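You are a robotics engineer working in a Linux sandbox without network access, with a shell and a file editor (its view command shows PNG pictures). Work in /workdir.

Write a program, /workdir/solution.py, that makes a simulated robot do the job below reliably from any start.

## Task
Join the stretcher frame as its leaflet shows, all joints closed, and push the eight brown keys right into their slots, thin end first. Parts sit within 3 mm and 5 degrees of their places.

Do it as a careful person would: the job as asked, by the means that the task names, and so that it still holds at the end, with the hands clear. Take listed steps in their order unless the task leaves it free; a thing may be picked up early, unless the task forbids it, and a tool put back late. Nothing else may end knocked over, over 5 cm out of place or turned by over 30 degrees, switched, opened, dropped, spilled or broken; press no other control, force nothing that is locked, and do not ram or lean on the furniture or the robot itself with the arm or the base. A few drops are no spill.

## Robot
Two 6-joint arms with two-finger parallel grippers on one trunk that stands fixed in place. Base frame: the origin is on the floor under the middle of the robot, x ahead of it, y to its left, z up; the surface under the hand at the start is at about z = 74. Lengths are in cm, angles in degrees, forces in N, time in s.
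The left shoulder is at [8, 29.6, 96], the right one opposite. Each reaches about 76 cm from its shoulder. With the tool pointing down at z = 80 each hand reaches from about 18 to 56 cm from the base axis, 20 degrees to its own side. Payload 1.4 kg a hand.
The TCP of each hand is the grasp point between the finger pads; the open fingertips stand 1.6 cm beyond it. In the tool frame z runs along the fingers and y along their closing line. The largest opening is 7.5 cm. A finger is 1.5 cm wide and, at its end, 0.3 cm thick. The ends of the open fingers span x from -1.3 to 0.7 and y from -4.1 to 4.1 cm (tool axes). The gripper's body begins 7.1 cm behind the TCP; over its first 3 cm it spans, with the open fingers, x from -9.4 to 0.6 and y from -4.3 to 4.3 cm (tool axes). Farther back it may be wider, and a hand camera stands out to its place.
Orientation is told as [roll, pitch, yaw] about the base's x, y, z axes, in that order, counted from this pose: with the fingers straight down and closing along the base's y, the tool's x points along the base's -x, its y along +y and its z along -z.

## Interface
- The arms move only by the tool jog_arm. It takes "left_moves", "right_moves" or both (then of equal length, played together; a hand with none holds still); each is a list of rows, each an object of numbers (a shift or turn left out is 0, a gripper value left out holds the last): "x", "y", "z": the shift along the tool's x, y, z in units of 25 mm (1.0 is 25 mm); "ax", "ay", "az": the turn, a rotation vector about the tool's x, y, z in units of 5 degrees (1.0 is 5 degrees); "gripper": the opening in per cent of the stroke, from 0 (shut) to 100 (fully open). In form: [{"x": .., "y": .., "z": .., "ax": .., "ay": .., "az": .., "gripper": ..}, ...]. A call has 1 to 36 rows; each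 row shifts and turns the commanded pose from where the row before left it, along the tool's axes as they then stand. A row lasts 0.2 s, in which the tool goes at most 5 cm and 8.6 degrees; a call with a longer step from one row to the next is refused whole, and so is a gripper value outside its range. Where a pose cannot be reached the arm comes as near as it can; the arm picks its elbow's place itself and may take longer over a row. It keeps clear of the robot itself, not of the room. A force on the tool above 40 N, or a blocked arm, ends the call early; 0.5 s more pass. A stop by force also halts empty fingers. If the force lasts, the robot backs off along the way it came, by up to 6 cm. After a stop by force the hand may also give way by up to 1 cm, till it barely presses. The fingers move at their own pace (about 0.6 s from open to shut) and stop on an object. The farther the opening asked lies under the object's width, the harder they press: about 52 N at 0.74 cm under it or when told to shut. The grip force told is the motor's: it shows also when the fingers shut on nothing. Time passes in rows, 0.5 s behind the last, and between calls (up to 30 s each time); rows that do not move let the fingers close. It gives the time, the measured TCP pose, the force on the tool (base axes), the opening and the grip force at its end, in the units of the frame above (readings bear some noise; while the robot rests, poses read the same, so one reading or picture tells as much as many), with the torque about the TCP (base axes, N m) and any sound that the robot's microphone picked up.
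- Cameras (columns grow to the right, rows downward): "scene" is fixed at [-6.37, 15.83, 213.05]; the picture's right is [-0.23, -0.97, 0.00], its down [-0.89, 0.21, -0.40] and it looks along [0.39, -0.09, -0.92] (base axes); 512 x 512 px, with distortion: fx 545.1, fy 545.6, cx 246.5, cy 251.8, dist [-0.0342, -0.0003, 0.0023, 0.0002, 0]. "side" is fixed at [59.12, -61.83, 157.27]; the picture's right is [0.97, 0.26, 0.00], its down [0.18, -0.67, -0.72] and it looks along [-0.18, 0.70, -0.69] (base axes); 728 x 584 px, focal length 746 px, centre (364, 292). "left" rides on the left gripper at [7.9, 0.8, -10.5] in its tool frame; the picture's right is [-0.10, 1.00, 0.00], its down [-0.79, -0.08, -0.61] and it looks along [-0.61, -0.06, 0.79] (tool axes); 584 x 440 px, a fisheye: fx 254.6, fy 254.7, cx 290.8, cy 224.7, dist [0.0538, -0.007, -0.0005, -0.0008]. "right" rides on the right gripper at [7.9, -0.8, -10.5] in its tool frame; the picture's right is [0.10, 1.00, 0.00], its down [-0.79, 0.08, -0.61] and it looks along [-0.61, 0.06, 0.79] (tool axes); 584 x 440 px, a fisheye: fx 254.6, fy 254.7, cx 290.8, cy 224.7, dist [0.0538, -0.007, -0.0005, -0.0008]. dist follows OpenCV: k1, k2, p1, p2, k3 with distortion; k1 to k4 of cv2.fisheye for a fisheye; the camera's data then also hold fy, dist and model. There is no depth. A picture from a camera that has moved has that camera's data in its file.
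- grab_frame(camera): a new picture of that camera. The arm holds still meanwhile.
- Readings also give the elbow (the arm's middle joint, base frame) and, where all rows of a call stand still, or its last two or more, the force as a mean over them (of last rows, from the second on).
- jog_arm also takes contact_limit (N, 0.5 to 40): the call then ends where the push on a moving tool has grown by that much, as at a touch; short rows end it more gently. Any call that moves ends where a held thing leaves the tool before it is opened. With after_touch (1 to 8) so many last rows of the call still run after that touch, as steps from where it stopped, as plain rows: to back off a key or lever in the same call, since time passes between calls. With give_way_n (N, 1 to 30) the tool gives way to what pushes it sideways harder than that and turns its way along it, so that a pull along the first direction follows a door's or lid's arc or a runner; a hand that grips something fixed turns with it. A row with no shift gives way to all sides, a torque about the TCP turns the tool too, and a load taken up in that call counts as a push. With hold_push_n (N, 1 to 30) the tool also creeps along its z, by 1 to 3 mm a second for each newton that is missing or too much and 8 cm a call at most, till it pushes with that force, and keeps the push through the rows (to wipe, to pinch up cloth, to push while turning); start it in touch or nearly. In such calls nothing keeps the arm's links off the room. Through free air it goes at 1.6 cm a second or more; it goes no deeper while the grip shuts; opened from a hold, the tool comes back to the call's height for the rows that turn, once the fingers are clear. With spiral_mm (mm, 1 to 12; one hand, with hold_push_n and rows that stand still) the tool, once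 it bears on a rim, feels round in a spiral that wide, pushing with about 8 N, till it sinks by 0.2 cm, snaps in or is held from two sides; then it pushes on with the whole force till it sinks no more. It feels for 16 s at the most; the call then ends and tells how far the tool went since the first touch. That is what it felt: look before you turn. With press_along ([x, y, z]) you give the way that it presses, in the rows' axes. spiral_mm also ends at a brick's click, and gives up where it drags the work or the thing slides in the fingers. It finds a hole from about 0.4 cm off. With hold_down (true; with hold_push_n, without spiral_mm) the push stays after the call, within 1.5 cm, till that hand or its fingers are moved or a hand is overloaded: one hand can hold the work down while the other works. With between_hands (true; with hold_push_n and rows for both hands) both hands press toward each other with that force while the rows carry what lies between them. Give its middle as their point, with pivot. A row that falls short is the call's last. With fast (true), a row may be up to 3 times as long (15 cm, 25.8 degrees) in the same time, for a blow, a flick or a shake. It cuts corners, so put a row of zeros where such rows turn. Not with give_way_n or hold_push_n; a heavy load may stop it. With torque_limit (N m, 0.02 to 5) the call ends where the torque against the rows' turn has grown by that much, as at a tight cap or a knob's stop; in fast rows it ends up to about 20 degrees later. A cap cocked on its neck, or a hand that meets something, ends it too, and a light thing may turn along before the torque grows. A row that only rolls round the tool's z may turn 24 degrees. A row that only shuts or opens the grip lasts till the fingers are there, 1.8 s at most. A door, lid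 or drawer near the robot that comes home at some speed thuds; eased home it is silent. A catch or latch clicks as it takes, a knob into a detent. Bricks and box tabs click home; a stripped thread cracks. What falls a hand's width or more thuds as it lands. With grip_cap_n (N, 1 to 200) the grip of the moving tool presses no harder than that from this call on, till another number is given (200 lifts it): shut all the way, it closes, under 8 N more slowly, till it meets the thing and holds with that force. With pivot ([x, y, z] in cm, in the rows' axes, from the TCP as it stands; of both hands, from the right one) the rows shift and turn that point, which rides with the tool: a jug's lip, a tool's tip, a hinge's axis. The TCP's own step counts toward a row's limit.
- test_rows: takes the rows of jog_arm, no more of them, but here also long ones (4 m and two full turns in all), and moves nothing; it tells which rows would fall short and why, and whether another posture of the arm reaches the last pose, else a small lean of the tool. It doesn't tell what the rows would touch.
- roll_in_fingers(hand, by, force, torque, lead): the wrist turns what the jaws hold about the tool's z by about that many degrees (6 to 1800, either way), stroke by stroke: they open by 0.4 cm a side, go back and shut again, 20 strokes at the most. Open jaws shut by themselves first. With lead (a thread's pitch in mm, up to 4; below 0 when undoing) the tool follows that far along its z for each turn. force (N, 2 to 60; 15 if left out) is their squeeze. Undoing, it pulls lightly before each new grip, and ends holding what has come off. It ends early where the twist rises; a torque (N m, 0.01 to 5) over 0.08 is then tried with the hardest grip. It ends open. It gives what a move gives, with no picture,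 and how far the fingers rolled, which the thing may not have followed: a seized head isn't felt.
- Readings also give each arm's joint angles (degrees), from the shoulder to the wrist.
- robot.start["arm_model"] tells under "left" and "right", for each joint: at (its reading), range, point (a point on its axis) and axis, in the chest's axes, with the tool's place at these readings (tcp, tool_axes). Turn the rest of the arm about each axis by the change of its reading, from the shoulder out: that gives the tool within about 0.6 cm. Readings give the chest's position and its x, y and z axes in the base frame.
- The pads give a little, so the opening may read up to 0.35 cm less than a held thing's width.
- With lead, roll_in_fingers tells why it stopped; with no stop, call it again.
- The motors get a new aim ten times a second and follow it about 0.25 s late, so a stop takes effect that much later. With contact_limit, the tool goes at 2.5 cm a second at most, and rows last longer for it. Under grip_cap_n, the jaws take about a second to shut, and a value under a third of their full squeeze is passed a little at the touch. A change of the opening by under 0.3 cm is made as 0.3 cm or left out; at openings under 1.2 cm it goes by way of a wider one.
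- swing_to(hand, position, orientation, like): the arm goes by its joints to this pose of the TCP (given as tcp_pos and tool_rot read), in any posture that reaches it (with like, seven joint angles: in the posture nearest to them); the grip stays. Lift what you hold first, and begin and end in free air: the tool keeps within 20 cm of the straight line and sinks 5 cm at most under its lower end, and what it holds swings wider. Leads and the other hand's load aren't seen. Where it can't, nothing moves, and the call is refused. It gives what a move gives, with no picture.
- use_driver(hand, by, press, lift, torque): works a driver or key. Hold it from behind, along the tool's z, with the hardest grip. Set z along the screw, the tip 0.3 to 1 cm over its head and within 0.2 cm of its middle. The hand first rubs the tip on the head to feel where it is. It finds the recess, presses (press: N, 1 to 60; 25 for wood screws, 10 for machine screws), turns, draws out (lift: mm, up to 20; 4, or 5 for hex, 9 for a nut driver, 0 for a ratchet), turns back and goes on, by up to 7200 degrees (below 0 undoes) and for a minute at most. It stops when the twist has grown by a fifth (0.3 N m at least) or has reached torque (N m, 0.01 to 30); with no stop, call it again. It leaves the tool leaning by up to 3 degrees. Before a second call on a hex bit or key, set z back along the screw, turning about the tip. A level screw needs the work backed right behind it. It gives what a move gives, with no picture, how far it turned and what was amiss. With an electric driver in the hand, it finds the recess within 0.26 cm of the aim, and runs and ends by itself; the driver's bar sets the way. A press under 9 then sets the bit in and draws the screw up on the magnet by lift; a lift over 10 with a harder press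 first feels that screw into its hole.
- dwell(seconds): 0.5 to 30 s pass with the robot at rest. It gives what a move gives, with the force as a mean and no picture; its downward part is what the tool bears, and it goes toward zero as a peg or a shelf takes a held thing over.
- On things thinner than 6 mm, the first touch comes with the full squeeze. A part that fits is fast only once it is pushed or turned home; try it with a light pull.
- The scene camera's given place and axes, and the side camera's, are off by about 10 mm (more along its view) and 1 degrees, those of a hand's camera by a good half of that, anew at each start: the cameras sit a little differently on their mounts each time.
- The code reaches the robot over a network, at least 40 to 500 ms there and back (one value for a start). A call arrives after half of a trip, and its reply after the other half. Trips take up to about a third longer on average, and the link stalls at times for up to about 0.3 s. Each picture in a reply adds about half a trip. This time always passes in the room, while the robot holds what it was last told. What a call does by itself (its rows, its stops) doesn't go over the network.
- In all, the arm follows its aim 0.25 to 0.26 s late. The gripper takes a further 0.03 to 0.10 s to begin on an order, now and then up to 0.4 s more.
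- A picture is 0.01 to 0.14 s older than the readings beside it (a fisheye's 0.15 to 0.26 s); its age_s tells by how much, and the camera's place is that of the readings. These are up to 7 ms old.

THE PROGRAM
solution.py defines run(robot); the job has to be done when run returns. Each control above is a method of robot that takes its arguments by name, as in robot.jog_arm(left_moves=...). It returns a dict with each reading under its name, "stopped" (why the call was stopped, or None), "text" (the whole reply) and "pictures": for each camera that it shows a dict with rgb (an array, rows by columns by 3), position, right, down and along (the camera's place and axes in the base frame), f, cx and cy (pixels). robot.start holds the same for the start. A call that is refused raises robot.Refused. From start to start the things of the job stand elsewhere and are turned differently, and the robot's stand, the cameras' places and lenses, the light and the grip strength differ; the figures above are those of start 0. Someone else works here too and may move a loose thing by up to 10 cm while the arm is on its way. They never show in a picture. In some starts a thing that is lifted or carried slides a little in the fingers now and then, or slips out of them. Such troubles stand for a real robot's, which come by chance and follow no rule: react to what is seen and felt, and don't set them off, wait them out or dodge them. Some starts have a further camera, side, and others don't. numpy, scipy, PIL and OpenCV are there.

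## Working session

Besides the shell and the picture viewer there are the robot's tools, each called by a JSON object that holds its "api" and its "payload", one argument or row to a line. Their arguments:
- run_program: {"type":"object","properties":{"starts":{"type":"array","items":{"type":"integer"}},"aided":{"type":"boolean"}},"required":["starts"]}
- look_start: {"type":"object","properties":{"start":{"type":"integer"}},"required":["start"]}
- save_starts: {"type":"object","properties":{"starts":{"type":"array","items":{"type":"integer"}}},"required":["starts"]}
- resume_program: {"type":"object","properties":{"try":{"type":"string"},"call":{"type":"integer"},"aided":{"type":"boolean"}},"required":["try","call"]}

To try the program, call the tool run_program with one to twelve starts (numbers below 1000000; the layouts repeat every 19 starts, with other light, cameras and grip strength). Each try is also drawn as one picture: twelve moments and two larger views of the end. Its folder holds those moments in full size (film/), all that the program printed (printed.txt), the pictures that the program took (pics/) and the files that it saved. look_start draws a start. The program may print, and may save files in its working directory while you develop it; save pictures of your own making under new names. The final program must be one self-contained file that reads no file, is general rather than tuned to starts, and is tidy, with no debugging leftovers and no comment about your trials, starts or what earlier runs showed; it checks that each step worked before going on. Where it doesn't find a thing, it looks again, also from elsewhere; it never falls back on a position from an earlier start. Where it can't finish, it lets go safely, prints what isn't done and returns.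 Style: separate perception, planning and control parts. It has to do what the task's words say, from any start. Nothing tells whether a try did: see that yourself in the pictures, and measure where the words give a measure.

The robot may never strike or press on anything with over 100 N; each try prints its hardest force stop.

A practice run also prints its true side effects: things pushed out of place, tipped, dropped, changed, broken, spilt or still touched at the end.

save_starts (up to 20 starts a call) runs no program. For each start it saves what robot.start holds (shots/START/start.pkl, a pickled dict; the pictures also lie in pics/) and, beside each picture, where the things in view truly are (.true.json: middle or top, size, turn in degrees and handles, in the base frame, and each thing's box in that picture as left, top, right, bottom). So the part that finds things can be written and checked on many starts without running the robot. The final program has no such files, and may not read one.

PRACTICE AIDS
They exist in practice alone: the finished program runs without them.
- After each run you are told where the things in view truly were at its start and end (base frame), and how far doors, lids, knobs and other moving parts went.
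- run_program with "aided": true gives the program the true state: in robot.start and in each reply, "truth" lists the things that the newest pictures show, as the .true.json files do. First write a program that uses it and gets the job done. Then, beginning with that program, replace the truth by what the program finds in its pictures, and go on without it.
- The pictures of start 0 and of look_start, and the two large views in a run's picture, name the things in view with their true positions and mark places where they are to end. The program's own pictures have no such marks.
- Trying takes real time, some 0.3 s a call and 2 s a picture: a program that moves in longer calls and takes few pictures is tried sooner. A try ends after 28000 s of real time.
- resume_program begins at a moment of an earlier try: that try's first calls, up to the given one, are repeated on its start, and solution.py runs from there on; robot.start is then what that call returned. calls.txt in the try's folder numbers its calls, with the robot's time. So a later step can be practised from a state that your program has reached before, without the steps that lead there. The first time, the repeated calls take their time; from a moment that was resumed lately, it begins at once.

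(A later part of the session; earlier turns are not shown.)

```bash
cd /workdir && cat src/75_skills.py
```

```text
# ======================================================================================
# Control: looking, taking, laying down, sliding and keying
# ======================================================================================

PARKED = {"left": pose((18, 52, 97), TOOL_DOWN), "right": pose((18, -52, 97), TOOL_DOWN)}
KEY_GRIP, LIGHT_GRIP, SQUEEZE = 12.0, 3.0, 25.0
TOUCH = 18.0            # a rise in force that friction alone doesn't give
LOWEST_TIP = TABLE_Z + 0.15


def backed_off(tool, height):
    """The tool drawn back along its fingers till their tips are at this height."""
    lowest = hand_at(tool, 4.0)[:, 2].min()
    return tool @ pose((0, 0, -max(height - lowest, 0) / max(-tool[2, 2], 0.5)))


def top_of(thing):
    return thing.pose[2, 3] + thing.shape.half[2]


class Skills:
    """The single acts of the job. Each checks its outcome and raises a Setback if that is wrong."""

    def __init__(self, robot, planner):
        self.planner, self.eyes, self.world = planner, planner.eyes, planner.world
        self.arms = {name: Arm(robot, self.world, name) for name in HANDS}

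    def park(self, *names):
        """Takes hands to the robot's sides, out of the way and out of the fixed camera's view."""
        for arm in map(self.arms.get, names):
            if norm(arm.tool[:3, 3] - PARKED[arm.name][:3, 3]) < 6:
                continue
            if self.eyes.terrain is None:
                arm.move(PARKED[arm.name])
            else:
                arm.move(*self.planner.space().travel(arm.model, PARKED[arm.name], arm.opening))

    def reach(self, name, tool, opening):
        """Brings an empty hand to a pose."""
        self.park(*(other for other in HANDS if other != name))
        arm = self.arms[name]
        arm.move(*self.planner.space().travel(arm.model, tool, opening), opening=opening)
        return arm

    def survey(self):
        self.park(*HANDS)
        self.eyes.survey()

    def view(self, points, normal=UP, names=HANDS, height=86.0):
        """Looks at points of a face with a hand's camera."""
        name, tool = self.planner.viewpoint(points, normal, names, height)
        self.reach(name, tool, FULL_OPENING)
        self.eyes.look(name)

    def hover(self, name, opening, thing, over, tolerance):
        """Brings a hand to the pose that over() gives for the thing, and corrects it by what the camera shows."""
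        planned = thing.pose
        arm = self.reach(name, shifted(over(), 1.5 * UP), opening)
        for again in (False, True, True):
            self.eyes.look(name)
            moved = difference(thing.pose, planned)
            if thing.lost or norm(moved[:3]) > 1.2 or norm(moved[3:]) > 10:
                raise Setback("the part has moved")
            off = norm(difference(over(), arm.tool)[:2])
            arm.steer(over(), shift=0.1, turn=0.5)
            if off < (2 if again else 1) * tolerance:
                break
        return arm

    def descend(self, arm, tool, tolerance):
        arm.steer(tool, speed=0.8, shift=tolerance, turn=0.6, contact_limit=TOUCH)
        if norm(difference(tool, arm.tool)[:3]) > 0.4:
            raise Setback("the fingers are blocked")

    def take(self, thing, name, hold):
        """Closes a hand on a part."""
        is_key = thing.shape is KEY
        height = top_of(thing) + 0.6
        if thing in self.planner.joined and is_key:
            height = BAR_TOP + 0.3
        arm = self.hover(name, hold.opening, thing, lambda: backed_off(thing.pose @ hold.tool, height),
                         0.0 if is_key else 0.3)
        tool = thing.pose @ hold.tool
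        self.descend(arm, shifted(tool, max(LOWEST_TIP - hand_at(tool, hold.opening)[:, 2].min(), 0) * UP),
                     0.07 if is_key else 0.15)
        arm.grip(0, KEY_GRIP if is_key else FULL_FORCE)
        self.world.attach(thing, arm.model, (0.05, 0.05, 0.04, 1, 1, 3) if is_key else (0.08, 0.05, 0.08, 1, 0.5, 0.5))
        self.check_grip(arm)
        return arm

    @staticmethod
    def grips(arm):
        width = 2 * arm.load.shape.corners[0, :, 1].max()
        return -0.5 < arm.opening - width < 0.45

    def check_grip(self, arm):
        if not self.grips(arm):
            raise Setback("the part is not between the fingers")

    def look_at_load(self, arm):
        """Sees how the part lies in the fingers; it may have slid."""
        self.check_grip(arm)
        self.world.loosen([arm.load], (0.08, 0.02, 0.08, 0.4, 1.5, 0.4), arm.tool)
        self.eyes.look(arm.name)

    def lift(self, arm):
        tool = shifted(arm.tool, (1.5 if arm.load.shape is KEY else 0.9) * UP)
        arm.move(in_reach(arm.model, tool), speed=0.8)
        self.look_at_load(arm)

    def carry(self, arm, path):
        arm.move(*path, speed=2.5, turn=6.0)
        self.look_at_load(arm)

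    def lay(self, arm, where):
        """Lowers the part in the hand to a pose on the bench and lets go."""
        thing = arm.load
        tool = where @ inverse(thing.grip)
        tool = shifted(tool, max(LOWEST_TIP - hand_at(tool, arm.opening)[:, 2].min(), 0.04) * UP)
        arm.steer(shifted(tool, max(thing.pose[2, 3] - where[2, 3], 0.5) * UP), shift=0.1, turn=0.4, tries=2)
        arm.steer(tool, speed=0.8, shift=0.12, turn=0.6, tries=2, contact_limit=TOUCH)
        self.let_go(arm)
        self.world.loosen([thing], (0.15, 0.15, 0.2, 2, 2, 3 if thing.shape is KEY else 0.7))
        self.world.rest([thing], rest_height(thing.shape))
        self.withdraw(arm, top_of(thing))

    def let_go(self, arm, gap=1.3):
        arm.grip(arm.opening + gap)
        self.world.detach(arm.load)

    def withdraw(self, arm, top):
        """Draws the fingers back from a part, and sees how it lies."""
        arm.move(backed_off(arm.tool, top + 1.5), speed=1.5)
        self.eyes.look(arm.name)

    def pull(self, bar, plan):
        """Lays the shut fingers over a bar's far edge and draws it nearer."""
        arm = self.hover(plan.name, 0.0, bar, lambda: shifted(bar.pose @ plan.hold.tool, 1.3 * UP), 0.2)
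        way = -np.sign(plan.hold.skew) * bar.pose[:3, 1]
        arm.nudge(-1.3 * UP, 0.5)
        self.world.put(bar, plan.result, (1, 1, 0.003, 0.02, 0.02, 6))
        arm.nudge(0.5 * way - 1.3 * UP, 0.4)
        arm.nudge(plan.length * way, 0.6)
        arm.nudge(5 * UP)
        self.eyes.look(arm.name)

    def jolt(self, frame):
        """Something has touched the frame: it may have moved as a whole, and each bar with its keys."""
        groups = [[part for part in group if not part.holder] for group in frame.groups()]
        self.world.loosen(sum(groups, []), (0.15, 0.15, 0, 0, 0, 0.4))
        for group in filter(None, groups):
            self.world.loosen(group, (0.1, 0.1, 0, 0, 0, 0.4))

    def slide(self, frame, bar, grasp, overshoot):
        """Slides a bar that lies before its joints home along the bench."""
        arm = self.take(bar, grasp.name, grasp.hold)
        self.eyes.look(arm.name)
        for gap in (TENON_LENGTH + 0.4, TENON_LENGTH + 0.3, 1.1, -overshoot):
            if gap > frame.misfit(bar).gap + (0.5 if gap > TENON_LENGTH else 0) and gap > 0:
                continue
            arm.steer(shifted(frame.place_of(bar, gap), 0.03 * UP) @ inverse(bar.grip), speed=0.6, turn=0.2)
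            self.jolt(frame)
            self.world.loosen([bar], (0.04, 0.02, 0.04, 0.2, 0.4, 0.2), arm.tool)
            self.eyes.look(arm.name)
            if frame.stamped.lost or frame.misfit(bar).gap > max(gap, 0) + 0.6:
                arm.steer(level(shifted(bar.pose, frame.stamped.pose[:3, 1]), bar.pose[2, 3]) @ inverse(bar.grip))
                raise Setback("a tenon does not go in")
        arm.relax()
        self.let_go(arm)
        self.world.loosen([bar], (0.08, 0.08, 0.1, 1, 1, 0.4))
        self.world.rest([bar], BAR_Z)
        self.withdraw(arm, BAR_TOP)

    def aim(self, arm, slot, above):
        """Brings the tip of the key in the hand to just before its slot."""
        key = arm.load
        for _ in range(3):
            where = shifted(slot.key_at(-0.35, True), above * UP)
            step = apply(where, (KEY_HALF, 0, 0)) - apply(key.pose, (KEY_HALF, 0, 0))
            if norm(step) < 0.08:
                break
            arm.steer(shifted(arm.tool, step), speed=0.3, shift=0.05)
            self.eyes.look(arm.name)

    def advance(self, arm, frame, slot, depth):
        """Works the key in the hand along its slot; gives whether it got there."""
        key = arm.load
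        arm.wiggle((depth - slot.tip_of(key)[0]) * slot.key_at(0, True)[:3, 0])
        self.jolt(frame)
        self.world.loosen([key], (0.05, 0.02, 0.05, 0.5, 2, 0.5), arm.tool)
        self.eyes.look(arm.name)
        self.check_grip(arm)
        return slot.tip_of(key)[0] > depth - 0.45

    def enter(self, arm, frame, slot):
        """Puts the key in the hand part way into its slot; a light grip lets it follow the slot."""
        key = arm.load
        if slot.tip_of(key)[0] < 0:
            ready = slot.key_at(KEY_READY, True)
            arm.steer(shifted(ready, (key.pose[2, 3] - ready[2, 3]) * UP) @ inverse(key.grip), shift=0.15, turn=1, tries=2)
            self.descend(arm, ready @ inverse(key.grip), 0.1)
        arm.grip(0, LIGHT_GRIP)
        self.look_at_load(arm)
        for above in (0.07, -0.12, 0.26):
            if slot.tip_of(key)[0] < 0.3:
                self.aim(arm, slot, above)
                if not self.advance(arm, frame, slot, 0.8):
                    arm.wiggle(-1.2 * key.pose[:3, 0])
                    self.look_at_load(arm)
                    continue
            if self.advance(arm, frame, slot, KEY_ENTRY + 0.15) or self.advance(arm, frame, slot, KEY_ENTRY):
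                break
        if slot.tip_of(key)[0] < 0.3:
            raise Setback("a key does not go in")
        arm.relax()
        self.let_go(arm, 0.6)
        self.world.loosen([key], (0.05, 0.05, 0.05, 1, 2, 2))
        self.withdraw(arm, BAR_TOP)

    def squeeze(self, frame, slot, key, grasp):
        """Closes the jaws across a key and its bar, which pushes the key home without moving the bar."""
        spare = (KEY_HOME - slot.tip_of(key)[0]) / 2

        def tool(back):
            return slot.key_at(KEY_HOME) @ pose((-back, 0, 0)) @ grasp.hold.tool

        arm = self.hover(grasp.name, FULL_OPENING, slot.bar, lambda: backed_off(tool(spare), BAR_TOP + 0.5), 0.15)
        self.descend(arm, tool(spare), 0.1)
        arm.steer(tool(0), speed=0.4, tries=1)
        arm.grip(0, 2 * LIGHT_GRIP)
        span = arm.grip(0, SQUEEZE)
        arm.grip(span + 1.0)
        self.jolt(frame)
        if span > KEY_SPAN - 0.5:
            depth = min(KEY_HOME + KEY_SPAN - span * abs(grasp.hold.tool[0, 1]), KEY_HOME)
            self.world.tie(key, slot.bar, slot.key_at(depth), (0.06, 0.06, 0.03, 1, 1, 2))
        self.withdraw(arm, BAR_TOP)

    def recover(self, frame):
        """After a setback: puts down whatever a hand still holds, and raises the hands."""
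        for arm in self.arms.values():
            thing = arm.load
            if thing and not self.grips(arm):
                self.world.detach(thing)
                thing.lost = True
                arm.grip(max(arm.opening, 2 * thing.shape.half[1]) + 0.8)
            elif thing:
                self.put_down(arm, frame)
            if hand_at(arm.tool, arm.opening)[:, 2].min() < BAR_TOP + 1:
                if frame:
                    self.jolt(frame)
                self.withdraw(arm, BAR_TOP)

    def put_down(self, arm, frame):
        thing = arm.load
        keyed = frame and thing.shape is KEY and any(slot.holds(thing) for slot in frame.slots)
        if not keyed and thing.pose[2, 3] > rest_height(thing.shape) + 0.35:
            try:
                where, path, _ = Route(self.planner, thing).destination(arm.name, False)
                self.carry(arm, path)
                return self.lay(arm, where)
            except Setback:
                if not self.grips(arm):
                    raise
                drop = self.planner.space(thing).rise(apply(thing.pose, footprint(thing.shape)), 0.0)
                arm.nudge(min(drop, 0) * UP)
        arm.relax()
        self.let_go(arm, 0.8)
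        self.world.loosen([thing], (0.3, 0.3, 0.3, 3, 3, 3))
        if not keyed:
            self.world.rest([thing], rest_height(thing.shape))
```

```bash
cd /workdir && cat src/80_job.py src/65_frame.py dev/harness.py
```

```text
# ======================================================================================
# The job
# ======================================================================================

MOST_STEPS = 160
SURE_FACING = 1.5


class Job:
    """Does, step by step, the first thing on the leaflet that is not yet seen to be done."""

    def __init__(self, robot):
        self.eyes = Eyes(robot)
        self.world, self.planner = self.eyes.world, Planner(self.eyes)
        self.skills = Skills(robot, self.planner)
        self.tries = Counter()
        self.frame = None           # known once the stamped bar lies at the site
        self.checked = False        # nothing was touched since the last look over the whole frame

    def may_try(self, limit, *what):
        self.tries[what] += 1
        return self.tries[what] <= limit

    def run(self):
        try:
            for _ in range(MOST_STEPS):
                try:
                    self.skills.recover(self.frame)
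                    if not (self.find_parts() or self.get_acquainted() or self.join() or self.key_up() or self.check()):
                        break
                except Setback as setback:
                    self.note(setback)
        except GiveUp as reason:
            print("Stopped:", reason)
        self.finish()

    def note(self, setback):
        if not self.may_try(40, "setback"):
            raise GiveUp(setback)

    def find_parts(self):
        """Looks for a lost part: where it last was, from the fixed camera, and then all over the bench."""
        for thing in self.world.all:
            if thing.lost and self.may_try(16, "find", thing):
                turn = self.tries["find", thing]
                near = thing if thing.pose is not None else self.world.rack
                if turn % 4 == 2 or self.eyes.terrain is None:
                    self.skills.survey()
                elif turn in (1, 3, 7) and near.pose is not None:
                    self.skills.view(apply(level(near.pose, TABLE_Z), lattice((-8, 0, 8), (-8, 0, 8), [0])), height=88.0)
                else:
                    areas = lattice((38, 58), (-25, -5, 15, 35, 50), [TABLE_Z])
                    self.skills.view(areas[7 * turn % len(areas)] + lattice((-8, 0, 8), (-8, 0, 8), [0]), height=90.0)
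                for other in self.world.things:
                    del self.tries["find", other]
                return True
            if thing.lost and thing.shape is not KEY:
                raise GiveUp("a part can't be found")
        return False

    def get_acquainted(self):
        """Looks closely at the parts with both hands, which also shows the arms' errors; then chooses the site."""
        world, eyes = self.world, self.eyes
        if self.planner.site is not None:
            return False
        for name, things in (("right", world.keys), ("left", world.longs + world.pieces)):
            if self.may_try(3, "first looks", name):
                points = np.array([thing.pose[:3, 3] for thing in things if not thing.lost] or [world.rack.pose[:3, 3]])
                self.skills.view(points, names=[name], height=92.0 - 2 * self.tries["first looks", name])
                return True
        for thing in world.longs + world.pieces:
            known = eyes.stamp_known() if thing.shape is LONG else eyes.brace_known()
            if not known and self.may_try(2, "kind", thing):
                self.skills.view(apply(thing.pose, footprint(thing.shape) * (1, 1, -1)))
                return True
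            if self.see_holes(thing, "first"):
                return True
        self.skills.survey()
        self.planner.choose_site()
        return True

    def see_holes(self, bar, occasion):
        """Looks at the face in which a bar's holes are believed to be, unless they were seen."""
        if bar.shape is BRACE or bar.facing >= SURE_FACING or not self.may_try(3, "holes", bar, occasion):
            return False
        holes = bar.shape.holes[np.abs(bar.shape.holes[:, 0]) < CORNER_AT - 1]
        self.skills.view(apply(bar.pose, holes), bar.pose[:3, 1], height=84.0)
        return True

    def join(self):
        """The stamped bar, the short bars, the brace and the other long bar, in this order."""
        planner, frame = self.planner, Frame(self.world)
        stamped, closing = frame.stamped, frame.closing
        off = difference(stamped.pose, planner.site)
        begun = any(map(frame.entered, frame.pieces)) and self.frame
        placed = begun or (norm(off[:2]) < (2.0 if self.frame else 0.4) and abs(off[5]) < (6 if self.frame else 1.5))
        self.frame, planner.joined = (frame, sum(frame.groups(), [])) if placed else (None, [])
        if not begun and closing in planner.lying_in(planner.lanes() + zones_at(LONG, planner.site)):
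            return self.bring(closing, [[planner.waiting_place()]])
        if not placed:
            return self.bring(stamped, [[planner.site]])
        if not frame.entered(closing):
            if self.see_holes(stamped, "laid"):
                return True
            for piece in frame.pieces:
                if not frame.lined_up(piece, STAGING_GAP + 1.0):
                    return self.bring(piece, [[frame.place_of(piece, STAGING_GAP)]])
                if not frame.entered(piece):
                    return self.see_holes(piece, "laid") or self.slide(piece, 0.05)
            for piece in frame.pieces:
                if not frame.seated(piece) and self.may_try(3, "seat", piece, self.tries["slide", closing]):
                    return self.slide(piece, 0.05)
            if not frame.lined_up(closing, planner.wait - FRAME_DEPTH + 4):
                return self.bring(closing, [[planner.waiting_place()], [frame.place_of(closing, STAGING_GAP + 0.5)]])
            return self.see_holes(closing, "laid") or self.slide(closing, 0.5)
        keyed = all(frame.key_in(slot) for slot in frame.slots)
        begun = any(frame.key_in(slot) for slot in frame.slots)
        if frame.openness() > (0.5 if begun and not keyed else 0.17) and self.may_try(3, "press", begun, keyed):
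            return self.slide(closing, 0.5)
        return False

    def slide(self, bar, overshoot):
        frame = self.frame
        if not self.may_try(12, "slide", bar):
            raise GiveUp("a joint does not close")
        self.checked = False
        way = np.array([frame.place_of(bar, gap) for gap in np.linspace(0, frame.misfit(bar).gap, 4)])
        ends = [Zone(where, np.array([SHORT_HALF if bar.shape is not LONG else LONG_HALF, BAR_WIDTH / 2]) + 0.2)
                for where in way]
        grasp = self.planner.hold_for([bar.pose, way[0]], holds_for(bar.shape)[0], bar)
        blockers = grasp.blockers + self.planner.lying_in(ends, bar, *frame.pieces, frame.closing)
        if blockers:
            return self.bring(blockers[0], clear=zones_at(bar.shape, way[0]) + zones_at(bar.shape, bar.pose, 1.0))
        self.skills.slide(frame, bar, grasp, overshoot)
        return True

    def key_up(self):
        """The keys of the long bars, then those of the short bars."""
        frame, planner = self.frame, self.planner
        for number, slot in enumerate(frame.slots):
            key = frame.key_in(slot)
            depth = slot.tip_of(key)[0] if key else 0
            spare = [key for key in self.world.keys if not key.lost and key not in planner.joined]
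            if depth > KEY_HOME - 0.15 or not (key or spare) or not self.may_try(10, "slot", number):
                continue
            self.checked = False
            if depth > 1.2:
                grasp = planner.hold_for([slot.key_at(KEY_HOME)], squeezes_for(slot.corner), slot.bar, *frame.keys)
                self.skills.squeeze(frame, slot, key, grasp)
            elif key:
                grasp = planner.hold_for([key.pose, slot.key_at(KEY_ENTRY, True)], holds_for(KEY)[0], *frame.keys)
                self.skills.enter(self.skills.take(key, grasp.name, grasp.hold), frame, slot)
            else:
                key = min(spare, key=lambda k: norm(k.pose[:2, 3] - slot.key_at(0)[:2, 3]) + 20 * k.pose[2, 3]
                          + 30 * self.tries["take", k])
                self.bring(key, [[slot.key_at(KEY_READY, True), slot.key_at(KEY_ENTRY, True)]], slot=slot)
            return True
        return False

    def bring(self, thing, goals=(), clear=(), slot=None):
        """One step toward getting a part to a goal or, without goals, out of the zones to keep clear."""
        planner, skills = self.planner, self.skills
        if len(clear) > 12:
            raise GiveUp("the parts block each other")
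        if goals and thing.shape is not KEY:
            zones = zones_at(thing.shape, goals[0][0])
            for blocker in planner.lying_in(zones, thing):
                return self.bring(blocker, clear=zones)
        route = Route(planner, thing, goals, clear)
        most_skew = max(23 - 7 * self.tries["take", thing], 8)
        plan = route.grasp(most_skew) or planner.pull_for(thing, most_skew)
        if plan.blockers:
            around = [Zone(thing.pose, thing.shape.half[:2] + (2, 5))]
            return self.bring(plan.blockers[0], clear=[*clear, *around])
        if isinstance(plan, Pull):
            skills.pull(thing, plan)
            return True
        self.tries["take", thing] += 1
        arm = skills.take(thing, plan.name, plan.hold)
        skills.lift(arm)
        del self.tries["take", thing]
        where, path, is_goal = route.destination(plan.name, thing.shape is not KEY or not plan.hold.skew)
        skills.carry(arm, path)
        if is_goal and slot:
            skills.enter(arm, self.frame, slot)
        else:
            skills.lay(arm, where)
        return True

    def check(self):
        """Looks over the finished frame, corner by corner."""
        if self.checked:
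            return False
        self.skills.jolt(self.frame)
        for side in (1, -1):
            self.skills.view(apply(self.frame.stamped.pose, lattice(side * np.array([13.2, 18.4]), (1.6, 15.2), [1])))
        self.checked = True
        return True

    def finish(self):
        """Leaves the hands empty and clear, and tells what is not done."""
        for _ in range(3):
            try:
                self.skills.recover(self.frame)
                self.skills.park(*HANDS)
                break
            except Setback:
                continue
        frame = self.frame
        if not frame or not all(map(frame.entered, frame.homes)):
            print("Not done: the frame is not joined, and the keys are not in.")
            return
        missing = sum(not key or slot.tip_of(key)[0] < KEY_HOME - 0.3
                      for slot, key in zip(frame.slots, map(frame.key_in, frame.slots)))
        if frame.openness() > 0.3:
            print("Not done: a joint is not closed.")
        if missing:
            print(f"Not done: {missing} of the keys are not right in.")


def run(robot):
    Job(robot).run()
Misfit = namedtuple("Misfit", "aside gap turn")


class Frame:
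    """How far the frame is joined, judged from the believed poses."""

    def __init__(self, world):
        self.keys = world.keys
        self.closing, self.stamped = sorted(world.longs, key=lambda bar: bar.stamp)
        *shorts, brace = sorted(world.pieces, key=lambda piece: piece.shape is BRACE)
        self.homes = {}
        for bars, choices in ((shorts, itertools.permutations(SHORT_HOMES)), ([brace], zip(BRACE_HOMES))):
            self.homes.update(zip(bars, min(choices, key=lambda homes: sum(map(self.distance, bars, homes)))))
        self.pieces = list(self.homes)
        self.homes[self.closing] = CLOSING_HOME
        self.slots = slots_of([self.stamped, self.closing], sorted(shorts, key=lambda bar: self.homes[bar][0, 3]))

    def distance(self, bar, home):
        step = difference(bar.pose, self.stamped.pose @ home)
        return np.sqrt(norm(step[:2]) + 0.15 * abs(step[5]))

    def place_of(self, bar, gap):
        """A bar's pose this far from home."""
        return level(self.stamped.pose, BAR_Z) @ shifted(self.homes[bar], (0, gap, 0))

    def misfit(self, bar):
        return Misfit(*difference(inverse(self.stamped.pose) @ bar.pose, self.homes[bar])[[0, 1, 5]])

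    def lined_up(self, bar, most_gap):
        aside, gap, turn = self.misfit(bar)
        return abs(aside) < 1.5 and -0.6 < gap < most_gap and abs(turn) < 8

    def entered(self, bar):
        return self.lined_up(bar, TENON_LENGTH - 0.3)

    def seated(self, piece):
        """Whether a piece is in its mortise, with its other tenon where the closing bar will meet it."""
        aside, gap, turn = self.misfit(piece)
        return self.entered(piece) and gap < 0.4 and abs(aside - np.radians(turn) * (SHORT_HALF + TENON_LENGTH)) < 0.15

    def openness(self):
        """The widest that a corner's two joints are open together, or how far the frame is out of square."""
        aside, gap, turn = self.misfit(self.closing)
        return max(gap + abs(np.radians(turn)) * CORNER_AT, abs(aside))

    def key_in(self, slot):
        return next((key for key in self.keys if not key.lost and slot.holds(key)), None)

    def groups(self):
        """The bars that are in the frame, each with its keys."""
        bars = [self.stamped] + list(filter(self.entered, self.homes))
        return [[bar] + [key for key in map(self.key_in, (s for s in self.slots if s.bar is bar)) if key] for bar in bars]


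# ---------------- development harness (not part of the final program) ----------------
import pickle,time,json,io,os,sys,traceback
np.set_printoptions(precision=2,suppress=True,linewidth=200)
LOG=open('log.txt','w',buffering=1)
def say(*a): print(*a,file=LOG)
def pp(p):
    e=Rotation.from_matrix(p[:3,:3]).as_euler('xyz',degrees=True);return f'[{p[0,3]:.2f} {p[1,3]:.2f} {p[2,3]:.2f}|{e[0]:.1f} {e[1]:.1f} {e[2]:.1f}]'
class Spy:
    def __init__(s,robot): s.robot=robot;s.n=0;s.start=robot.start;s.Refused=robot.Refused;s.last=robot.start;s.truth=None
    def __getattr__(s,name):
        f=getattr(s.robot,name)
        def g(**k):
            s.n+=1;r=f(**k);s.truth=r.get('truth') or s.truth
            if name=='jog_arm':
                s.last=r;h='left' if 'left_moves' in k else 'right'
                extra=[l for l in r['text'].split('\n') if l and not l.startswith(('left_','right_','chest','clock','left joints','right joints','stops so far','truth'))]
                say(f"      #{s.n} {h[0]} n={len(k[h+'_moves'])} t={r['clock']} p={r[h+'_tcp_pos']} r={r[h+'_tool_rot']} F={r[h+'_ft_force']} w={r[h+'_grip_width']} g={r[h+'_grip_force']}",'EVENT '+str(extra) if extra else '')
            return r
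        return g
SHAPES=dict(LONG=LONG,SHORT=SHORT,BRACE=BRACE,KEY=KEY,RACK=RACK)
class _P(pickle.Pickler):
    def persistent_id(s,o):
        if isinstance(o,Spy): return ('robot',)
        if isinstance(o,Shape):
            for k,v in SHAPES.items():
                if v is o: return ('g',k)
        if isinstance(o,type) and globals().get(o.__name__) is o and o.__module__==World.__module__: return ('g',o.__name__)
class _U(pickle.Unpickler):
    def persistent_load(s,p): return s.robot if p[0]=='robot' else globals()[p[1]]
JOB=None;SPY=None
def nm(t):
    W=JOB.world
    return {LONG:'S' if t is max(W.longs,key=lambda b:b.stamp) else 'L',SHORT:'s',BRACE:'b',KEY:'k',RACK:'r'}[t.shape]+str(W.all.index(t))
def show(a):
    if isinstance(a,Thing): return nm(a)+(pp(a.pose) if a.pose is not None else '')
    if isinstance(a,Arm): return a.name
    if isinstance(a,Hold): z=a.tool[:3,2];return f'hold(at{a.tool[0,3]+1.6*z[0]:.1f} flip{int(a.tool[0,0]>0)} p{np.degrees(np.arcsin(z[0])):.0f} sk{a.skew})'
    if isinstance(a,(Grasp,Pull)): return a.name+' '+show(a.hold)+f' c{a.cost:.1f}'
    if isinstance(a,Slot): return f'slot({nm(a.bar)},{a.at})'
    if isinstance(a,np.ndarray): return pp(a) if a.shape==(4,4) else str(a.mean(0)) if a.ndim==2 else str(a)
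    if isinstance(a,(str,float,int)): return str(a)
    return ''
def truth_of(t):
    names={LONG:'stretcher bar',SHORT:'short',BRACE:'brace',KEY:'canvas key',RACK:'key rest'}
    c=[x for x in SPY.truth or [] if names[t.shape] in x['name'] and (t.shape is not LONG or 'short' not in x['name'])]
    if not c: return ''
    x=min(c,key=lambda x:norm(x['centre']-t.pose[:3,3]));return f" T{x['centre']} {x['yaw']}"
def dump(view,name):
    im=cv2.resize(view.rgb.astype(np.uint8)[...,::-1],None,fx=2,fy=2,interpolation=cv2.INTER_CUBIC)
    o=getattr(view,'outline',None)
    if o is not None and hasattr(o,'target'):
        for p,k in zip(o.target-o.error[:,None]*o.normals,o.good):
            cv2.circle(im,tuple(np.rint(((p+.5)*2-.5)*16).astype(int).tolist()),14,(255,0,0) if k else (0,0,255),-1,cv2.LINE_AA,4)
    os.makedirs('fit',exist_ok=True);cv2.imwrite(f'fit/{name}.jpg',im,[1,80])
def trace_calls(cls,names,indent):
    for name in names:
        def make(name,f):
            def g(self,*a,**k):
                say(indent+name,*filter(None,map(show,a)));return f(self,*a,**k)
            return g
        setattr(cls,name,make(name,getattr(cls,name)))
trace_calls(Skills,'survey view take lay pull slide enter advance aim squeeze put_down'.split(),'  ')
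trace_calls(Job,['bring'],' ')
_look=Eyes.look
def look(self,camera):
    t=time.process_time();v=_look(self,camera);W=self.world;dump(v,f'{SPY.n:03d}_{camera}')
    out=f'    look {SPY.n} {camera} {time.process_time()-t:.1f}s '+' '.join(f'{nm(t)}:{t.matched}/{t.shown}'+('' if t in v.seen else '!') for t in W.things if t.shown>5 and (t.shape is not KEY or t.holder or t.share<.6))
    out+=''.join(' LOST '+nm(t) for t in W.all if t.lost)
    F=JOB.frame
    for t in W.things:
        if t.holder:
            out+=f'\n      held {nm(t)} {pp(t.pose)} grip {pp(t.grip)}{truth_of(t)}'
            if F and t in F.homes and F.lined_up(t,7): out+=f' misfit {np.array(F.misfit(t))}'
            if F and t.shape is KEY:
                s=min(F.slots,key=lambda s:norm(s.tip_of(t)))
                if norm(s.tip_of(t))<4: out+=f' tip {s.tip_of(t)} open {F.openness():.2f}'
    say(out);return v
Eyes.look=look
_note=Job.note
def note(self,e):
    say('SETBACK',SPY.n,e,[f.name for f in traceback.extract_tb(e.__traceback__)][1:]);_note(self,e)
Job.note=note
def status():
    F=JOB.frame
    if not F: return ' '.join(f'{nm(t)}({t.pose[0,3]:.1f},{t.pose[1,3]:.1f},{yaw_of(t.pose):.0f})f{t.facing:.1f}' for t in JOB.world.longs+JOB.world.pieces if not t.lost)
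    return ' '.join(f'{nm(b)}{np.array(F.misfit(b))}' for b in F.homes if F.lined_up(b,7))+' keys '+' '.join(f'{s.tip_of(F.key_in(s))[0]:.2f}' for s in F.slots if F.key_in(s))
_find=Job.find_parts
def find_parts(self):
    say(f'STEP {SPY.n} t={SPY.last["clock"]}',status());os.makedirs('ck',exist_ok=True)
    with open(f'ck/{SPY.n:04d}.pkl','wb') as f: _P(f).dump((SPY.n,self))
    if globals().get('STOP_AT') and SPY.n>STOP_AT: raise GiveUp('dev stop')
    return _find(self)
Job.find_parts=find_parts
def run(robot):
    global JOB,SPY
    SPY=Spy(robot);t=time.time()
    try:
        if globals().get('RESUME'):
            u=_U(open(RESUME,'rb'));u.robot=SPY;SPY.n,JOB=u.load()
        else: JOB=Job(SPY)
        JOB.run();say('END',SPY.n,status(),f'{time.time()-t:.0f}s cpu {time.process_time():.0f}')
        robot.grab_frame(camera='scene')
    except Exception:
        say('CRASH',traceback.format_exc());print('CRASH')
```

```bash
cd /workdir && cat src/20_shapes.py src/40_world.py
```

```text
# ======================================================================================
# Perception: shapes of the parts
# ======================================================================================

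BENCH, WOOD, WOOD_SIDE, BROWN, HOLE, FINGER, UNKNOWN = range(7)

BAR_HEIGHT, BAR_WIDTH, BRACE_WIDTH = 3.4, 3.2, 2.6
LONG_HALF, SHORT_HALF, TENON_LENGTH = 20.0, 6.8, 2.2
TENON_WIDTH, TENON_HEIGHT, CHAMFER = 2.2, 1.0, 0.2
CORNER_AT = LONG_HALF - BAR_WIDTH / 2
LONG_SLOT_AT, SHORT_SLOT_AT = 13.2, 3.2
MORTISE_DARK, SLOT_DARK = (2.28, 1.0), (1.54, 0.53)      # the part of each opening that looks dark
KEY_HALF, KEY_THICK, KEY_HEAD, KEY_TIP, KEY_BEVEL = 2.49, 0.5, 1.82, 1.14, 0.14
RACK_HALF, RACK_PLATE, RACK_TOP = (11.0, 7.5), 0.4, 1.62
RAIL_AT, RAIL_WIDTH, RAIL_HALF = 4.0, 2.52, 10.5
BAR_Z, BAR_TOP = TABLE_Z + BAR_HEIGHT / 2, TABLE_Z + BAR_HEIGHT
# Sections of a finger: tool z, from x, to x, inner and outer face counted from the pad.
FINGER_SECTIONS = ((-5.2, -6.55, 0.82, 0.37, 2.32), (-1.12, -2.8, 0.75, 0.05, 0.72),
                   (1.6, -0.52, 0.7, 0.0, 0.28))

BLOCK_FACES = ((0, 1, 3, 2), (4, 5, 7, 6), (0, 1, 5, 4), (2, 3, 7, 6), (0, 2, 6, 4), (1, 3, 7, 5))
BLOCK_EDGES = [(tuple(sorted(set(f) & set(g))), (i, j))
               for (i, f), (j, g) in itertools.combinations(enumerate(BLOCK_FACES), 2)
               if len(set(f) & set(g)) == 2]


def loft(sections):
    """Convex blocks between rectangles (x, y0, y1, z0, z1) that follow each other along x."""
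    rings = [[(x, y, z) for y in (y0, y1) for z in (z0, z1)] for x, y0, y1, z0, z1 in sections]
    return [np.array(a + b, float) for a, b in zip(rings, rings[1:])]


def box(x0, x1, y0, y1, z0, z1):
    return loft([(x0, y0, y1, z0, z1), (x1, y0, y1, z0, z1)])


def taper(sections):
    """Like loft, for centred rectangles (x, width, height)."""
    return loft([(x, -w / 2, w / 2, -h / 2, h / 2) for x, w, h in sections])


class Shape:
    """Convex blocks with a material each, and points along their edges."""

    def __init__(self, groups, spacing=0.2):
        self.corners = np.array([b for blocks, _ in groups for b in blocks])
        self.material = np.array([m for blocks, m in groups for _ in blocks])
        quads = self.corners[:, np.array(BLOCK_FACES)]
        normal = unit(np.cross(quads[:, :, 2] - quads[:, :, 0], quads[:, :, 3] - quads[:, :, 1]))
        outward = quads.mean(2) - self.corners.mean(1)[:, None]
        self.normal = normal * np.sign((normal * outward).sum(-1, keepdims=True))
        self.offset = (self.normal * quads.mean(2)).sum(-1)
        rows = []
        for block, corners in enumerate(self.corners):
            for (a, b), faces in BLOCK_EDGES:
                length = norm(corners[b] - corners[a])
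                count = int(round(length / spacing))
                rows += [(block, a, b, *faces, k, (k + 0.5) / count) for k in range(count)]
        rows = np.array(rows)
        block, a, b, face_a, face_b, self.rank = rows[:, :6].astype(int).T
        start, end = self.corners[block, a], self.corners[block, b]
        self.points = start + rows[:, 6:] * (end - start)
        self.tangents = unit(end - start)
        self.sides = np.stack([self.normal[block, face_a], self.normal[block, face_b]], 1)
        self.spacing = spacing
        self.half = np.abs(self.corners).max((0, 1))
        self.holes = self.corners[self.material == HOLE].mean(1)


def hole(at, size):
    """A dark opening in a bar's inner face; its lower lip is lit."""
    width, height = size
    return box(at - width / 2, at + width / 2, BAR_WIDTH / 2 - 0.02, BAR_WIDTH / 2 + 0.003,
               0.055 - height / 2, 0.055 + height / 2)


def long_shape():
    """x runs along the bar, y out of the face with the mortises, z up."""
    holes = hole(0, MORTISE_DARK)
    for s in (-1, 1):
        holes += hole(s * CORNER_AT, MORTISE_DARK) + hole(s * LONG_SLOT_AT, SLOT_DARK)
    body = taper([(-LONG_HALF, BAR_WIDTH, BAR_HEIGHT), (LONG_HALF, BAR_WIDTH, BAR_HEIGHT)])
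    return Shape([(body, WOOD), (holes, HOLE)])


def short_shape(width, slots):
    """x runs along the bar, y out of the face with the key slots, z up."""
    blocks = taper([(-SHORT_HALF, width, BAR_HEIGHT), (SHORT_HALF, width, BAR_HEIGHT)])
    w, h, end = TENON_WIDTH, TENON_HEIGHT, SHORT_HALF + TENON_LENGTH
    holes = []
    for s in (-1, 1):
        blocks += taper([(s * SHORT_HALF, w, h), (s * (end - CHAMFER), w, h),
                         (s * end, w - 2 * CHAMFER, h - 2 * CHAMFER)])
        if slots:
            holes += hole(s * SHORT_SLOT_AT, SLOT_DARK)
    return Shape([(blocks, WOOD), (holes, HOLE)])


def key_shape():
    """x points to the thin end, z up."""
    return Shape([(taper([(-KEY_HALF, KEY_HEAD, KEY_THICK), (KEY_HALF - KEY_BEVEL, KEY_TIP, KEY_THICK),
                          (KEY_HALF, KEY_TIP - 2.4 * KEY_BEVEL, KEY_THICK - 2 * KEY_BEVEL)]), BROWN)], 0.1)


def rack_shape():
    """x runs along the rails; the origin lies on the bench."""
    blocks = box(-RACK_HALF[0], RACK_HALF[0], -RACK_HALF[1], RACK_HALF[1], 0, RACK_PLATE)
    for y in (-RAIL_AT, RAIL_AT):
        blocks += box(-RAIL_HALF, RAIL_HALF, y - RAIL_WIDTH / 2, y + RAIL_WIDTH / 2, RACK_PLATE, RACK_TOP)
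    return Shape([(blocks, WOOD)])


LONG, SHORT, BRACE = long_shape(), short_shape(BAR_WIDTH, True), short_shape(BRACE_WIDTH, False)
KEY, RACK = key_shape(), rack_shape()


@functools.cache
def gripper_shape(opening, margin=0.0):
    """The fingers and the gripper's body in the tool frame."""
    fingers = []
    for s in (-1, 1):
        rings = [(z + margin, x0 - margin, x1 + margin, s * (opening / 2 + inner - margin),
                  s * (opening / 2 + outer + margin)) for z, x0, x1, inner, outer in FINGER_SECTIONS]
        fingers += [b[:, [1, 2, 0]] for b in loft(rings)]
    base = FINGER_SECTIONS[0][0] + 0.3
    reach = max(opening / 2 + 3.0, 5.2)
    roots = [box(-9.4, 1.0, *sorted((s * (opening / 2 - 0.1), s * (opening / 2 + 3.0))), -7.0, base)[0]
             for s in (-1, 1)]
    body = box(-9.4, 1.2, -reach, reach, -20.0, -5.9)
    return Shape([(fingers, FINGER), (roots + body, UNKNOWN)], 0.1)


# ======================================================================================
# Perception: one Kalman filter over the arms' errors, the fixed camera and the parts
# ======================================================================================


class Thing(Body):
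    """A part that the filter follows. While a hand holds it, grip is its pose in that tool's frame."""

    def __init__(self, shape, state):
        super().__init__(shape, None)
        self.state = state
        self.lost = True
        self.holder = self.grip = None
        self.facing = 0.0       # evidence that its holes face the way that its pose says
        self.narrow = 0.0       # evidence that it is the brace
        self.stamp = 0.0        # evidence that it bears the stamp


class HandModel:
    """Where a tool truly is, as a linear function of unknown joint offsets, sag, play and mounting errors."""

    SPREAD = np.concatenate([[0.8, 0.8, 0.8, 1.6, 1.6, 1.6],      # joint offsets
                             [0.05, 0.06, 0.3, 0.3],              # sag under gravity
                             [0.04] * 6,                          # play
                             [0.15, 0.15, 0.15, 0.3, 0.3, 0.3],   # tool
                             [1.0, 1.0, 0.3, 0.2, 0.2, 0.9],      # arm's base
                             [0.06, 0.06],                        # link lengths
                             [0.05, 0.05, 0.04, 0.1, 0.1, 0.1]])  # what changes from place to place

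    def __init__(self, kinematics):
        self.kinematics = kinematics
        self.values = np.zeros(len(self.SPREAD))
        self.values[10:16] = -0.06
        self.play = np.zeros(6)
        self.joints = self.reading = self.state = None
        self.mount = self.lens = None
        self.opening = 7.5

    def follow(self, joints):
        """Notes on which side of its play each joint lies."""
        if self.joints is not None:
            self.play = np.clip(self.play + (joints - self.joints) / 0.1, -1, 1)
        self.joints = joints

    def effects(self, reading, joints):
        _, axes, points = self.kinematics.forward(joints)
        tcp, matrix = reading[:3, 3], reading[:3, :3]
        turns = np.vstack([np.radians(np.cross(axes, tcp - points).T), axes.T])
        loads = (((points[1] + points[2]) / 2, 1.3, 1), ((points[2] + points[3]) / 2, 1.0, 2),
                 (points[4], 0.6, 3), (apply(reading, (-4, 0, -10)), 1.0, 5))
        torque = [sum(mass * axes[j] @ np.cross(centre - points[j], -0.0981 * UP)
                      for centre, mass, last in loads if j <= last) for j in range(1, 5)]
        links = np.vstack([unit(np.diff(points[1:4], axis=0)).T, np.zeros((3, 2))])
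        return np.hstack([turns, turns[:, 1:5] * torque, turns * self.play, both(matrix),
                          lever(tcp - points[0]), links, np.eye(6)])

    @property
    def tool(self):
        return nudged(self.reading, self.effects(self.reading, self.joints) @ self.values)

    def tool_at(self, joints):
        reading = self.kinematics.forward(joints)[0]
        return nudged(reading, self.effects(reading, joints) @ self.values)

    def reading_for(self, tool):
        """The reading at which the tool will truly have this pose."""
        reading = tool
        for _ in range(3):
            joints = self.kinematics.solve(reading)
            joints[2] = max(joints[2], 20.0)
            reading = nudged(tool, -self.effects(reading, joints) @ self.values)
        return reading

    def joints_for(self, tools):
        """About the joint angles that will be read at these true poses."""
        base = self.kinematics.base
        stand = nudged(pose(base), self.values[22:28]) @ pose(-base)
        mount = nudged(pose(), self.values[16:22])
        return self.kinematics.solve(inverse(stand) @ tools @ inverse(mount)) - self.values[:6]

    def margins(self, tools):
        return self.kinematics.margin(self.joints_for(tools))

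    def bulk(self):
        """Rough shapes of the whole arm, to know what it hides from other cameras."""
        _, _, points = self.kinematics.forward(self.joints)
        tool = self.tool
        bodies = [Body(gripper_shape(round(self.opening, 1), 0.3), tool, traced=False),
                  Body(WRIST_SHAPE, tool, traced=False)]
        for a, b in zip(points[1:3], points[2:4]):
            x = unit(b - a)
            y = unit(np.cross(UP, x))
            bodies.append(Body(LINK_SHAPE, pose((a + b) / 2, np.stack([x, y, np.cross(x, y)], 1)), traced=False))
        return bodies


WRIST_SHAPE = Shape([(box(-11, 2, -6, 6, -28, -12) + box(0, 10, -2.5, 2.5, -16, -8.5), UNKNOWN)], 5.0)
LINK_SHAPE = Shape([(box(-17, 17, -4.5, 4.5, -5, 5), UNKNOWN)], 5.0)


class World:
    """What is believed about the arms and the parts, with one joint covariance."""

    def __init__(self, start):
        self.covariance = np.zeros((0, 0))
        chest = pose(start["chest position"], Rotation.from_matrix(np.array(start["chest axes"]).T).as_matrix())
        self.hands = {name: HandModel(Kinematics(start["arm_model"][name], chest)) for name in HANDS}
        for hand in self.hands.values():
            hand.state = self.extend(spread_of(*hand.SPREAD))
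        self.scene_pose = View(start["pictures"]["scene"]).pose
        self.scene_state = self.extend(spread_of(0.8, 0.8, 1.3, 0.7, 0.7, 0.7))
        self.all = [Thing(shape, self.extend(np.zeros((6, 6))))
                    for shape in [RACK] + [LONG] * 2 + [SHORT] * 3 + [KEY] * 8]
        self.rack, self.longs, self.pieces, self.keys = self.all[0], self.all[1:3], self.all[3:6], self.all[6:]
        self.read(start)
        for name in HANDS:
            self.calibrate_mount(name, start["pictures"][name])

    @property
    def things(self):
        return [thing for thing in self.all if not thing.lost]

    def extend(self, block):
        old, new = len(self.covariance), len(block)
        self.covariance = np.pad(self.covariance, (0, new))
        self.covariance[old:, old:] = block
        return slice(old, old + new)

    def read(self, readings):
        """Takes in the readings after a move."""
        for name, hand in self.hands.items():
            turn = Rotation.from_euler("xyz", readings[name + "_tool_rot"], degrees=True).as_matrix()
            reading = pose(readings[name + "_tcp_pos"], turn @ TOOL_DOWN)
            if hand.reading is not None:
                step = difference(reading, hand.reading)
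                kept = np.exp(-norm(step[:3]) / 8 - norm(step[3:]) / 25)
                local = slice(hand.state.stop - 6, hand.state.stop)
                hand.values[-6:] *= kept
                self.covariance[local] *= kept
                self.covariance[:, local] *= kept
                self.covariance[local, local] += (1 - kept ** 2) * spread_of(*hand.SPREAD[-6:])
            joints = hand.kinematics.solve(reading)
            if joints[2] < 22:
                joints = np.array(readings[name + "_joint angles"])[hand.kinematics.used]
            hand.reading, hand.opening = reading, readings[name + "_grip_width"]
            hand.follow(joints)
        self.carry()

    def carry(self):
        for thing in self.things:
            if thing.holder:
                thing.pose = thing.holder.tool @ thing.grip

    def through_hand(self, hand, point):
        """How the state moves a frame that rides on a tool."""
        rows = np.zeros((6, len(self.covariance)))
        rows[:, hand.state] = lever(point - hand.tool[:3, 3]) @ hand.effects(hand.reading, hand.joints)
        return rows

    def dependence(self, thing):
        """How the state moves a thing."""
        if thing.holder is None:
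            return np.eye(len(self.covariance))[thing.state]
        rows = self.through_hand(thing.holder, thing.pose[:3, 3])
        rows[:, thing.state] = both(thing.holder.tool[:3, :3])
        return rows

    def deviation(self, thing):
        rows = self.dependence(thing)
        return np.sqrt(np.diag(rows @ self.covariance @ rows.T))

    def restate(self, thing, rows):
        change = np.eye(len(self.covariance))
        change[thing.state] = rows
        self.covariance = change @ self.covariance @ change.T

    def attach(self, thing, hand, spread):
        """A hand has closed on a thing; the pads centre it between them and turn it parallel to them."""
        rows = self.dependence(thing) - self.through_hand(hand, thing.pose[:3, 3])
        self.restate(thing, both(hand.tool[:3, :3].T) @ rows)
        grip = inverse(hand.tool) @ thing.pose
        middle = apply(grip, apply(inverse(grip), (0, 0, 1)) * (1, 0, 0))
        turn = np.degrees(np.cross(grip[:3, 1], (0, np.sign(grip[1, 1]), 0)))
        thing.holder, thing.grip = hand, pose(middle * (1, 0, 1), rot(turn)) @ pose(-middle) @ grip
        self.carry()
        self.loosen([thing], spread + np.abs(np.r_[middle * (0, 0.3, 0), 0.3 * turn]), hand.tool)

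    def detach(self, thing):
        self.restate(thing, self.dependence(thing))
        thing.holder = thing.grip = None

    def tie(self, thing, other, where, spread):
        """A thing is known to have this pose by its place on another."""
        self.restate(thing, lever(where[:3, 3] - other.pose[:3, 3]) @ self.dependence(other))
        thing.pose = where
        self.loosen([thing], spread, where)

    def loosen(self, things, spread, frame=None):
        """The things may have moved together by this spread, told in a frame (else about their middle)."""
        if frame is None:
            frame = pose(np.mean([t.pose[:3, 3] for t in things], 0))
        effect = np.zeros((len(self.covariance), 6))
        for thing in things:
            axes = thing.holder.tool[:3, :3].T if thing.holder else np.eye(3)
            effect[thing.state] = both(axes) @ lever(thing.pose[:3, 3] - frame[:3, 3]) @ both(frame[:3, :3])
        self.covariance += effect @ spread_of(*spread) @ effect.T

    def put(self, thing, where, spread):
        """Forgets what was known of a loose thing's pose and takes this one."""
        self.covariance[thing.state] = self.covariance[:, thing.state] = 0
        self.covariance[thing.state, thing.state] = spread_of(*spread)
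        thing.pose, thing.holder, thing.grip, thing.lost = where, None, None, False

    def correct(self, step):
        for hand in self.hands.values():
            hand.values += step[hand.state]
        self.scene_pose = nudged(self.scene_pose, step[self.scene_state])
        for thing in self.things:
            if thing.holder:
                thing.grip = nudged(thing.grip, step[thing.state])
            else:
                thing.pose = nudged(thing.pose, step[thing.state])
        self.carry()

    def measure(self, rows, surprise, spread):
        """Takes in a direct measurement: rows times the state's error is surprise."""
        gain = self.covariance @ rows.T @ np.linalg.inv(rows @ self.covariance @ rows.T + spread_of(*spread))
        self.covariance = self.covariance - gain @ rows @ self.covariance
        self.correct(gain @ surprise)

    def rest(self, things, height):
        """These things lie level at this height."""
        for thing in things:
            surprise = difference(level(thing.pose, height), thing.pose)[2:5]
            self.measure(self.dependence(thing)[2:5], surprise, (0.005, 0.05, 0.05))

    def calibrate_mount(self, name, picture):
        """Finds how the hand's camera sits on the tool from the outline of the fingers."""
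        hand, view = self.hands[name], View(picture)
        fingers = Body(gripper_shape(round(hand.opening, 1)), inverse(view.pose) @ hand.reading, rides=True)
        fit(view, [fingers], [fingers], spread_of(0.5, 0.5, 0.7, 0.3, 0.3, 0.3), (25, 15, 8, 4, 2, 2))
        hand.mount, hand.lens = inverse(fingers.pose), view

    def view_of(self, camera, picture):
        """The picture as a view, with the bodies that hide things from it."""
        view = View(picture)
        view.hand, view.colours = self.hands.get(camera), Colours(view)
        view.covers = [body for name, hand in self.hands.items() if name != camera for body in hand.bulk()]
        if view.hand:
            fingers = gripper_shape(round(view.hand.opening, 1), 0.05)
            view.covers.append(Body(fingers, inverse(view.hand.mount), rides=True, traced=False))
        self.update(view)
        return view

    def update(self, view):
        """Gives a view its camera's pose, how the state moves that, and the bodies, all as now believed."""
        if view.hand:
            view.pose = view.hand.tool @ view.hand.mount
            view.rows = self.through_hand(view.hand, view.pose[:3, 3])
        else:
            view.pose, view.rows = self.scene_pose, np.eye(len(self.covariance))[self.scene_state]
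        view.bodies = self.things + view.covers

    def first_guess(self, view):
        """The camera's pose, searched for widely if it is only roughly known against the things."""
        loose = [thing for thing in self.things if not thing.holder]
        pivot = view.hand.tool[:3, 3] if view.hand else view.pose[:3, 3]
        sways = []
        for thing in loose:
            rows = (lever(pivot - view.pose[:3, 3]) @ view.rows
                    - lever(pivot - thing.pose[:3, 3]) @ self.dependence(thing))
            sways.append(np.sqrt(np.diag(rows @ self.covariance @ rows.T)))
        sway = np.min(sways, 0) if sways else np.zeros(6)
        if not view.hand or sway.max() < 0.5:
            return view.pose
        return inverse(align(view, view.bodies, loose, 1.3 * sway, pivot)) @ view.pose

    def observe(self, view, things):
        """Takes in what a view shows of these things. Gives those that should show but don't fit."""
        self.update(view)
        believed = {thing: thing.pose for thing in [view] + self.things}
        guess = view.pose = self.first_guess(view)
        for thing in self.things:
            thing.traced = thing in things
        counts = np.bincount(Outline(view, view.bodies).body, minlength=len(view.bodies)) if things else ()
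        seen = [thing for thing, count in zip(self.things, counts) if count >= 6]
        misfits, eased = [], []
        while seen:
            for thing in self.things:
                thing.traced = thing in seen
            view.pose, free = guess, [view] + seen
            rows = np.vstack([view.rows] + [self.dependence(thing) for thing in seen])
            noise = np.array((0.012, 0.012, 0.008, 0.08, 0.08, 0.08)) * (1 if view.hand else 4)
            prior = rows @ self.covariance @ rows.T + spread_of(*[0.01] * 3, *[0.03] * 3, *np.tile(noise, len(seen)))
            after, view.outline = fit(view, view.bodies, free, prior, (12, 8, 5, 3, 2) if view.hand else (5, 3, 2, 2),
                                      [believed[thing] for thing in free])
            step = np.concatenate([difference(thing.pose, believed[thing]) for thing in free])
            for thing in seen:
                thing.pose = believed[thing]
            poor = [thing for thing in seen if thing.share < (0.55 if view.hand else 0.35)]
            moved = self.most_moved(seen, prior, step)
            if poor:
                misfits += poor
                seen = [thing for thing in seen if thing not in poor]
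            elif moved and moved not in eased:
                eased.append(moved)
                self.loosen([moved], (0.3, 0.3, 0.3, 3, 3, 3) if moved.holder else (0.5, 0.5, 0, 0, 0, 3))
            else:
                gain = self.covariance @ rows.T @ np.linalg.inv(prior)
                self.covariance = self.covariance - gain @ (prior - after) @ gain.T
                self.covariance = (self.covariance + self.covariance.T) / 2
                self.correct(gain @ step)
                break
        view.seen += seen
        self.update(view)
        return misfits

    @staticmethod
    def most_moved(things, prior, step):
        """The thing, if any, whose own motion explains a surprise far beyond what the prior allows."""
        weights = np.linalg.inv(prior)
        pull, gains = weights @ step, []
        for k, thing in enumerate(things, 1):
            own = 6 * k + (np.arange(6) if thing.holder else np.array([0, 1, 5]))
            gains.append(pull[own] @ np.linalg.solve(weights[np.ix_(own, own)], pull[own]))
        return things[int(np.argmax(gains))] if max(gains) > 40 else None
```

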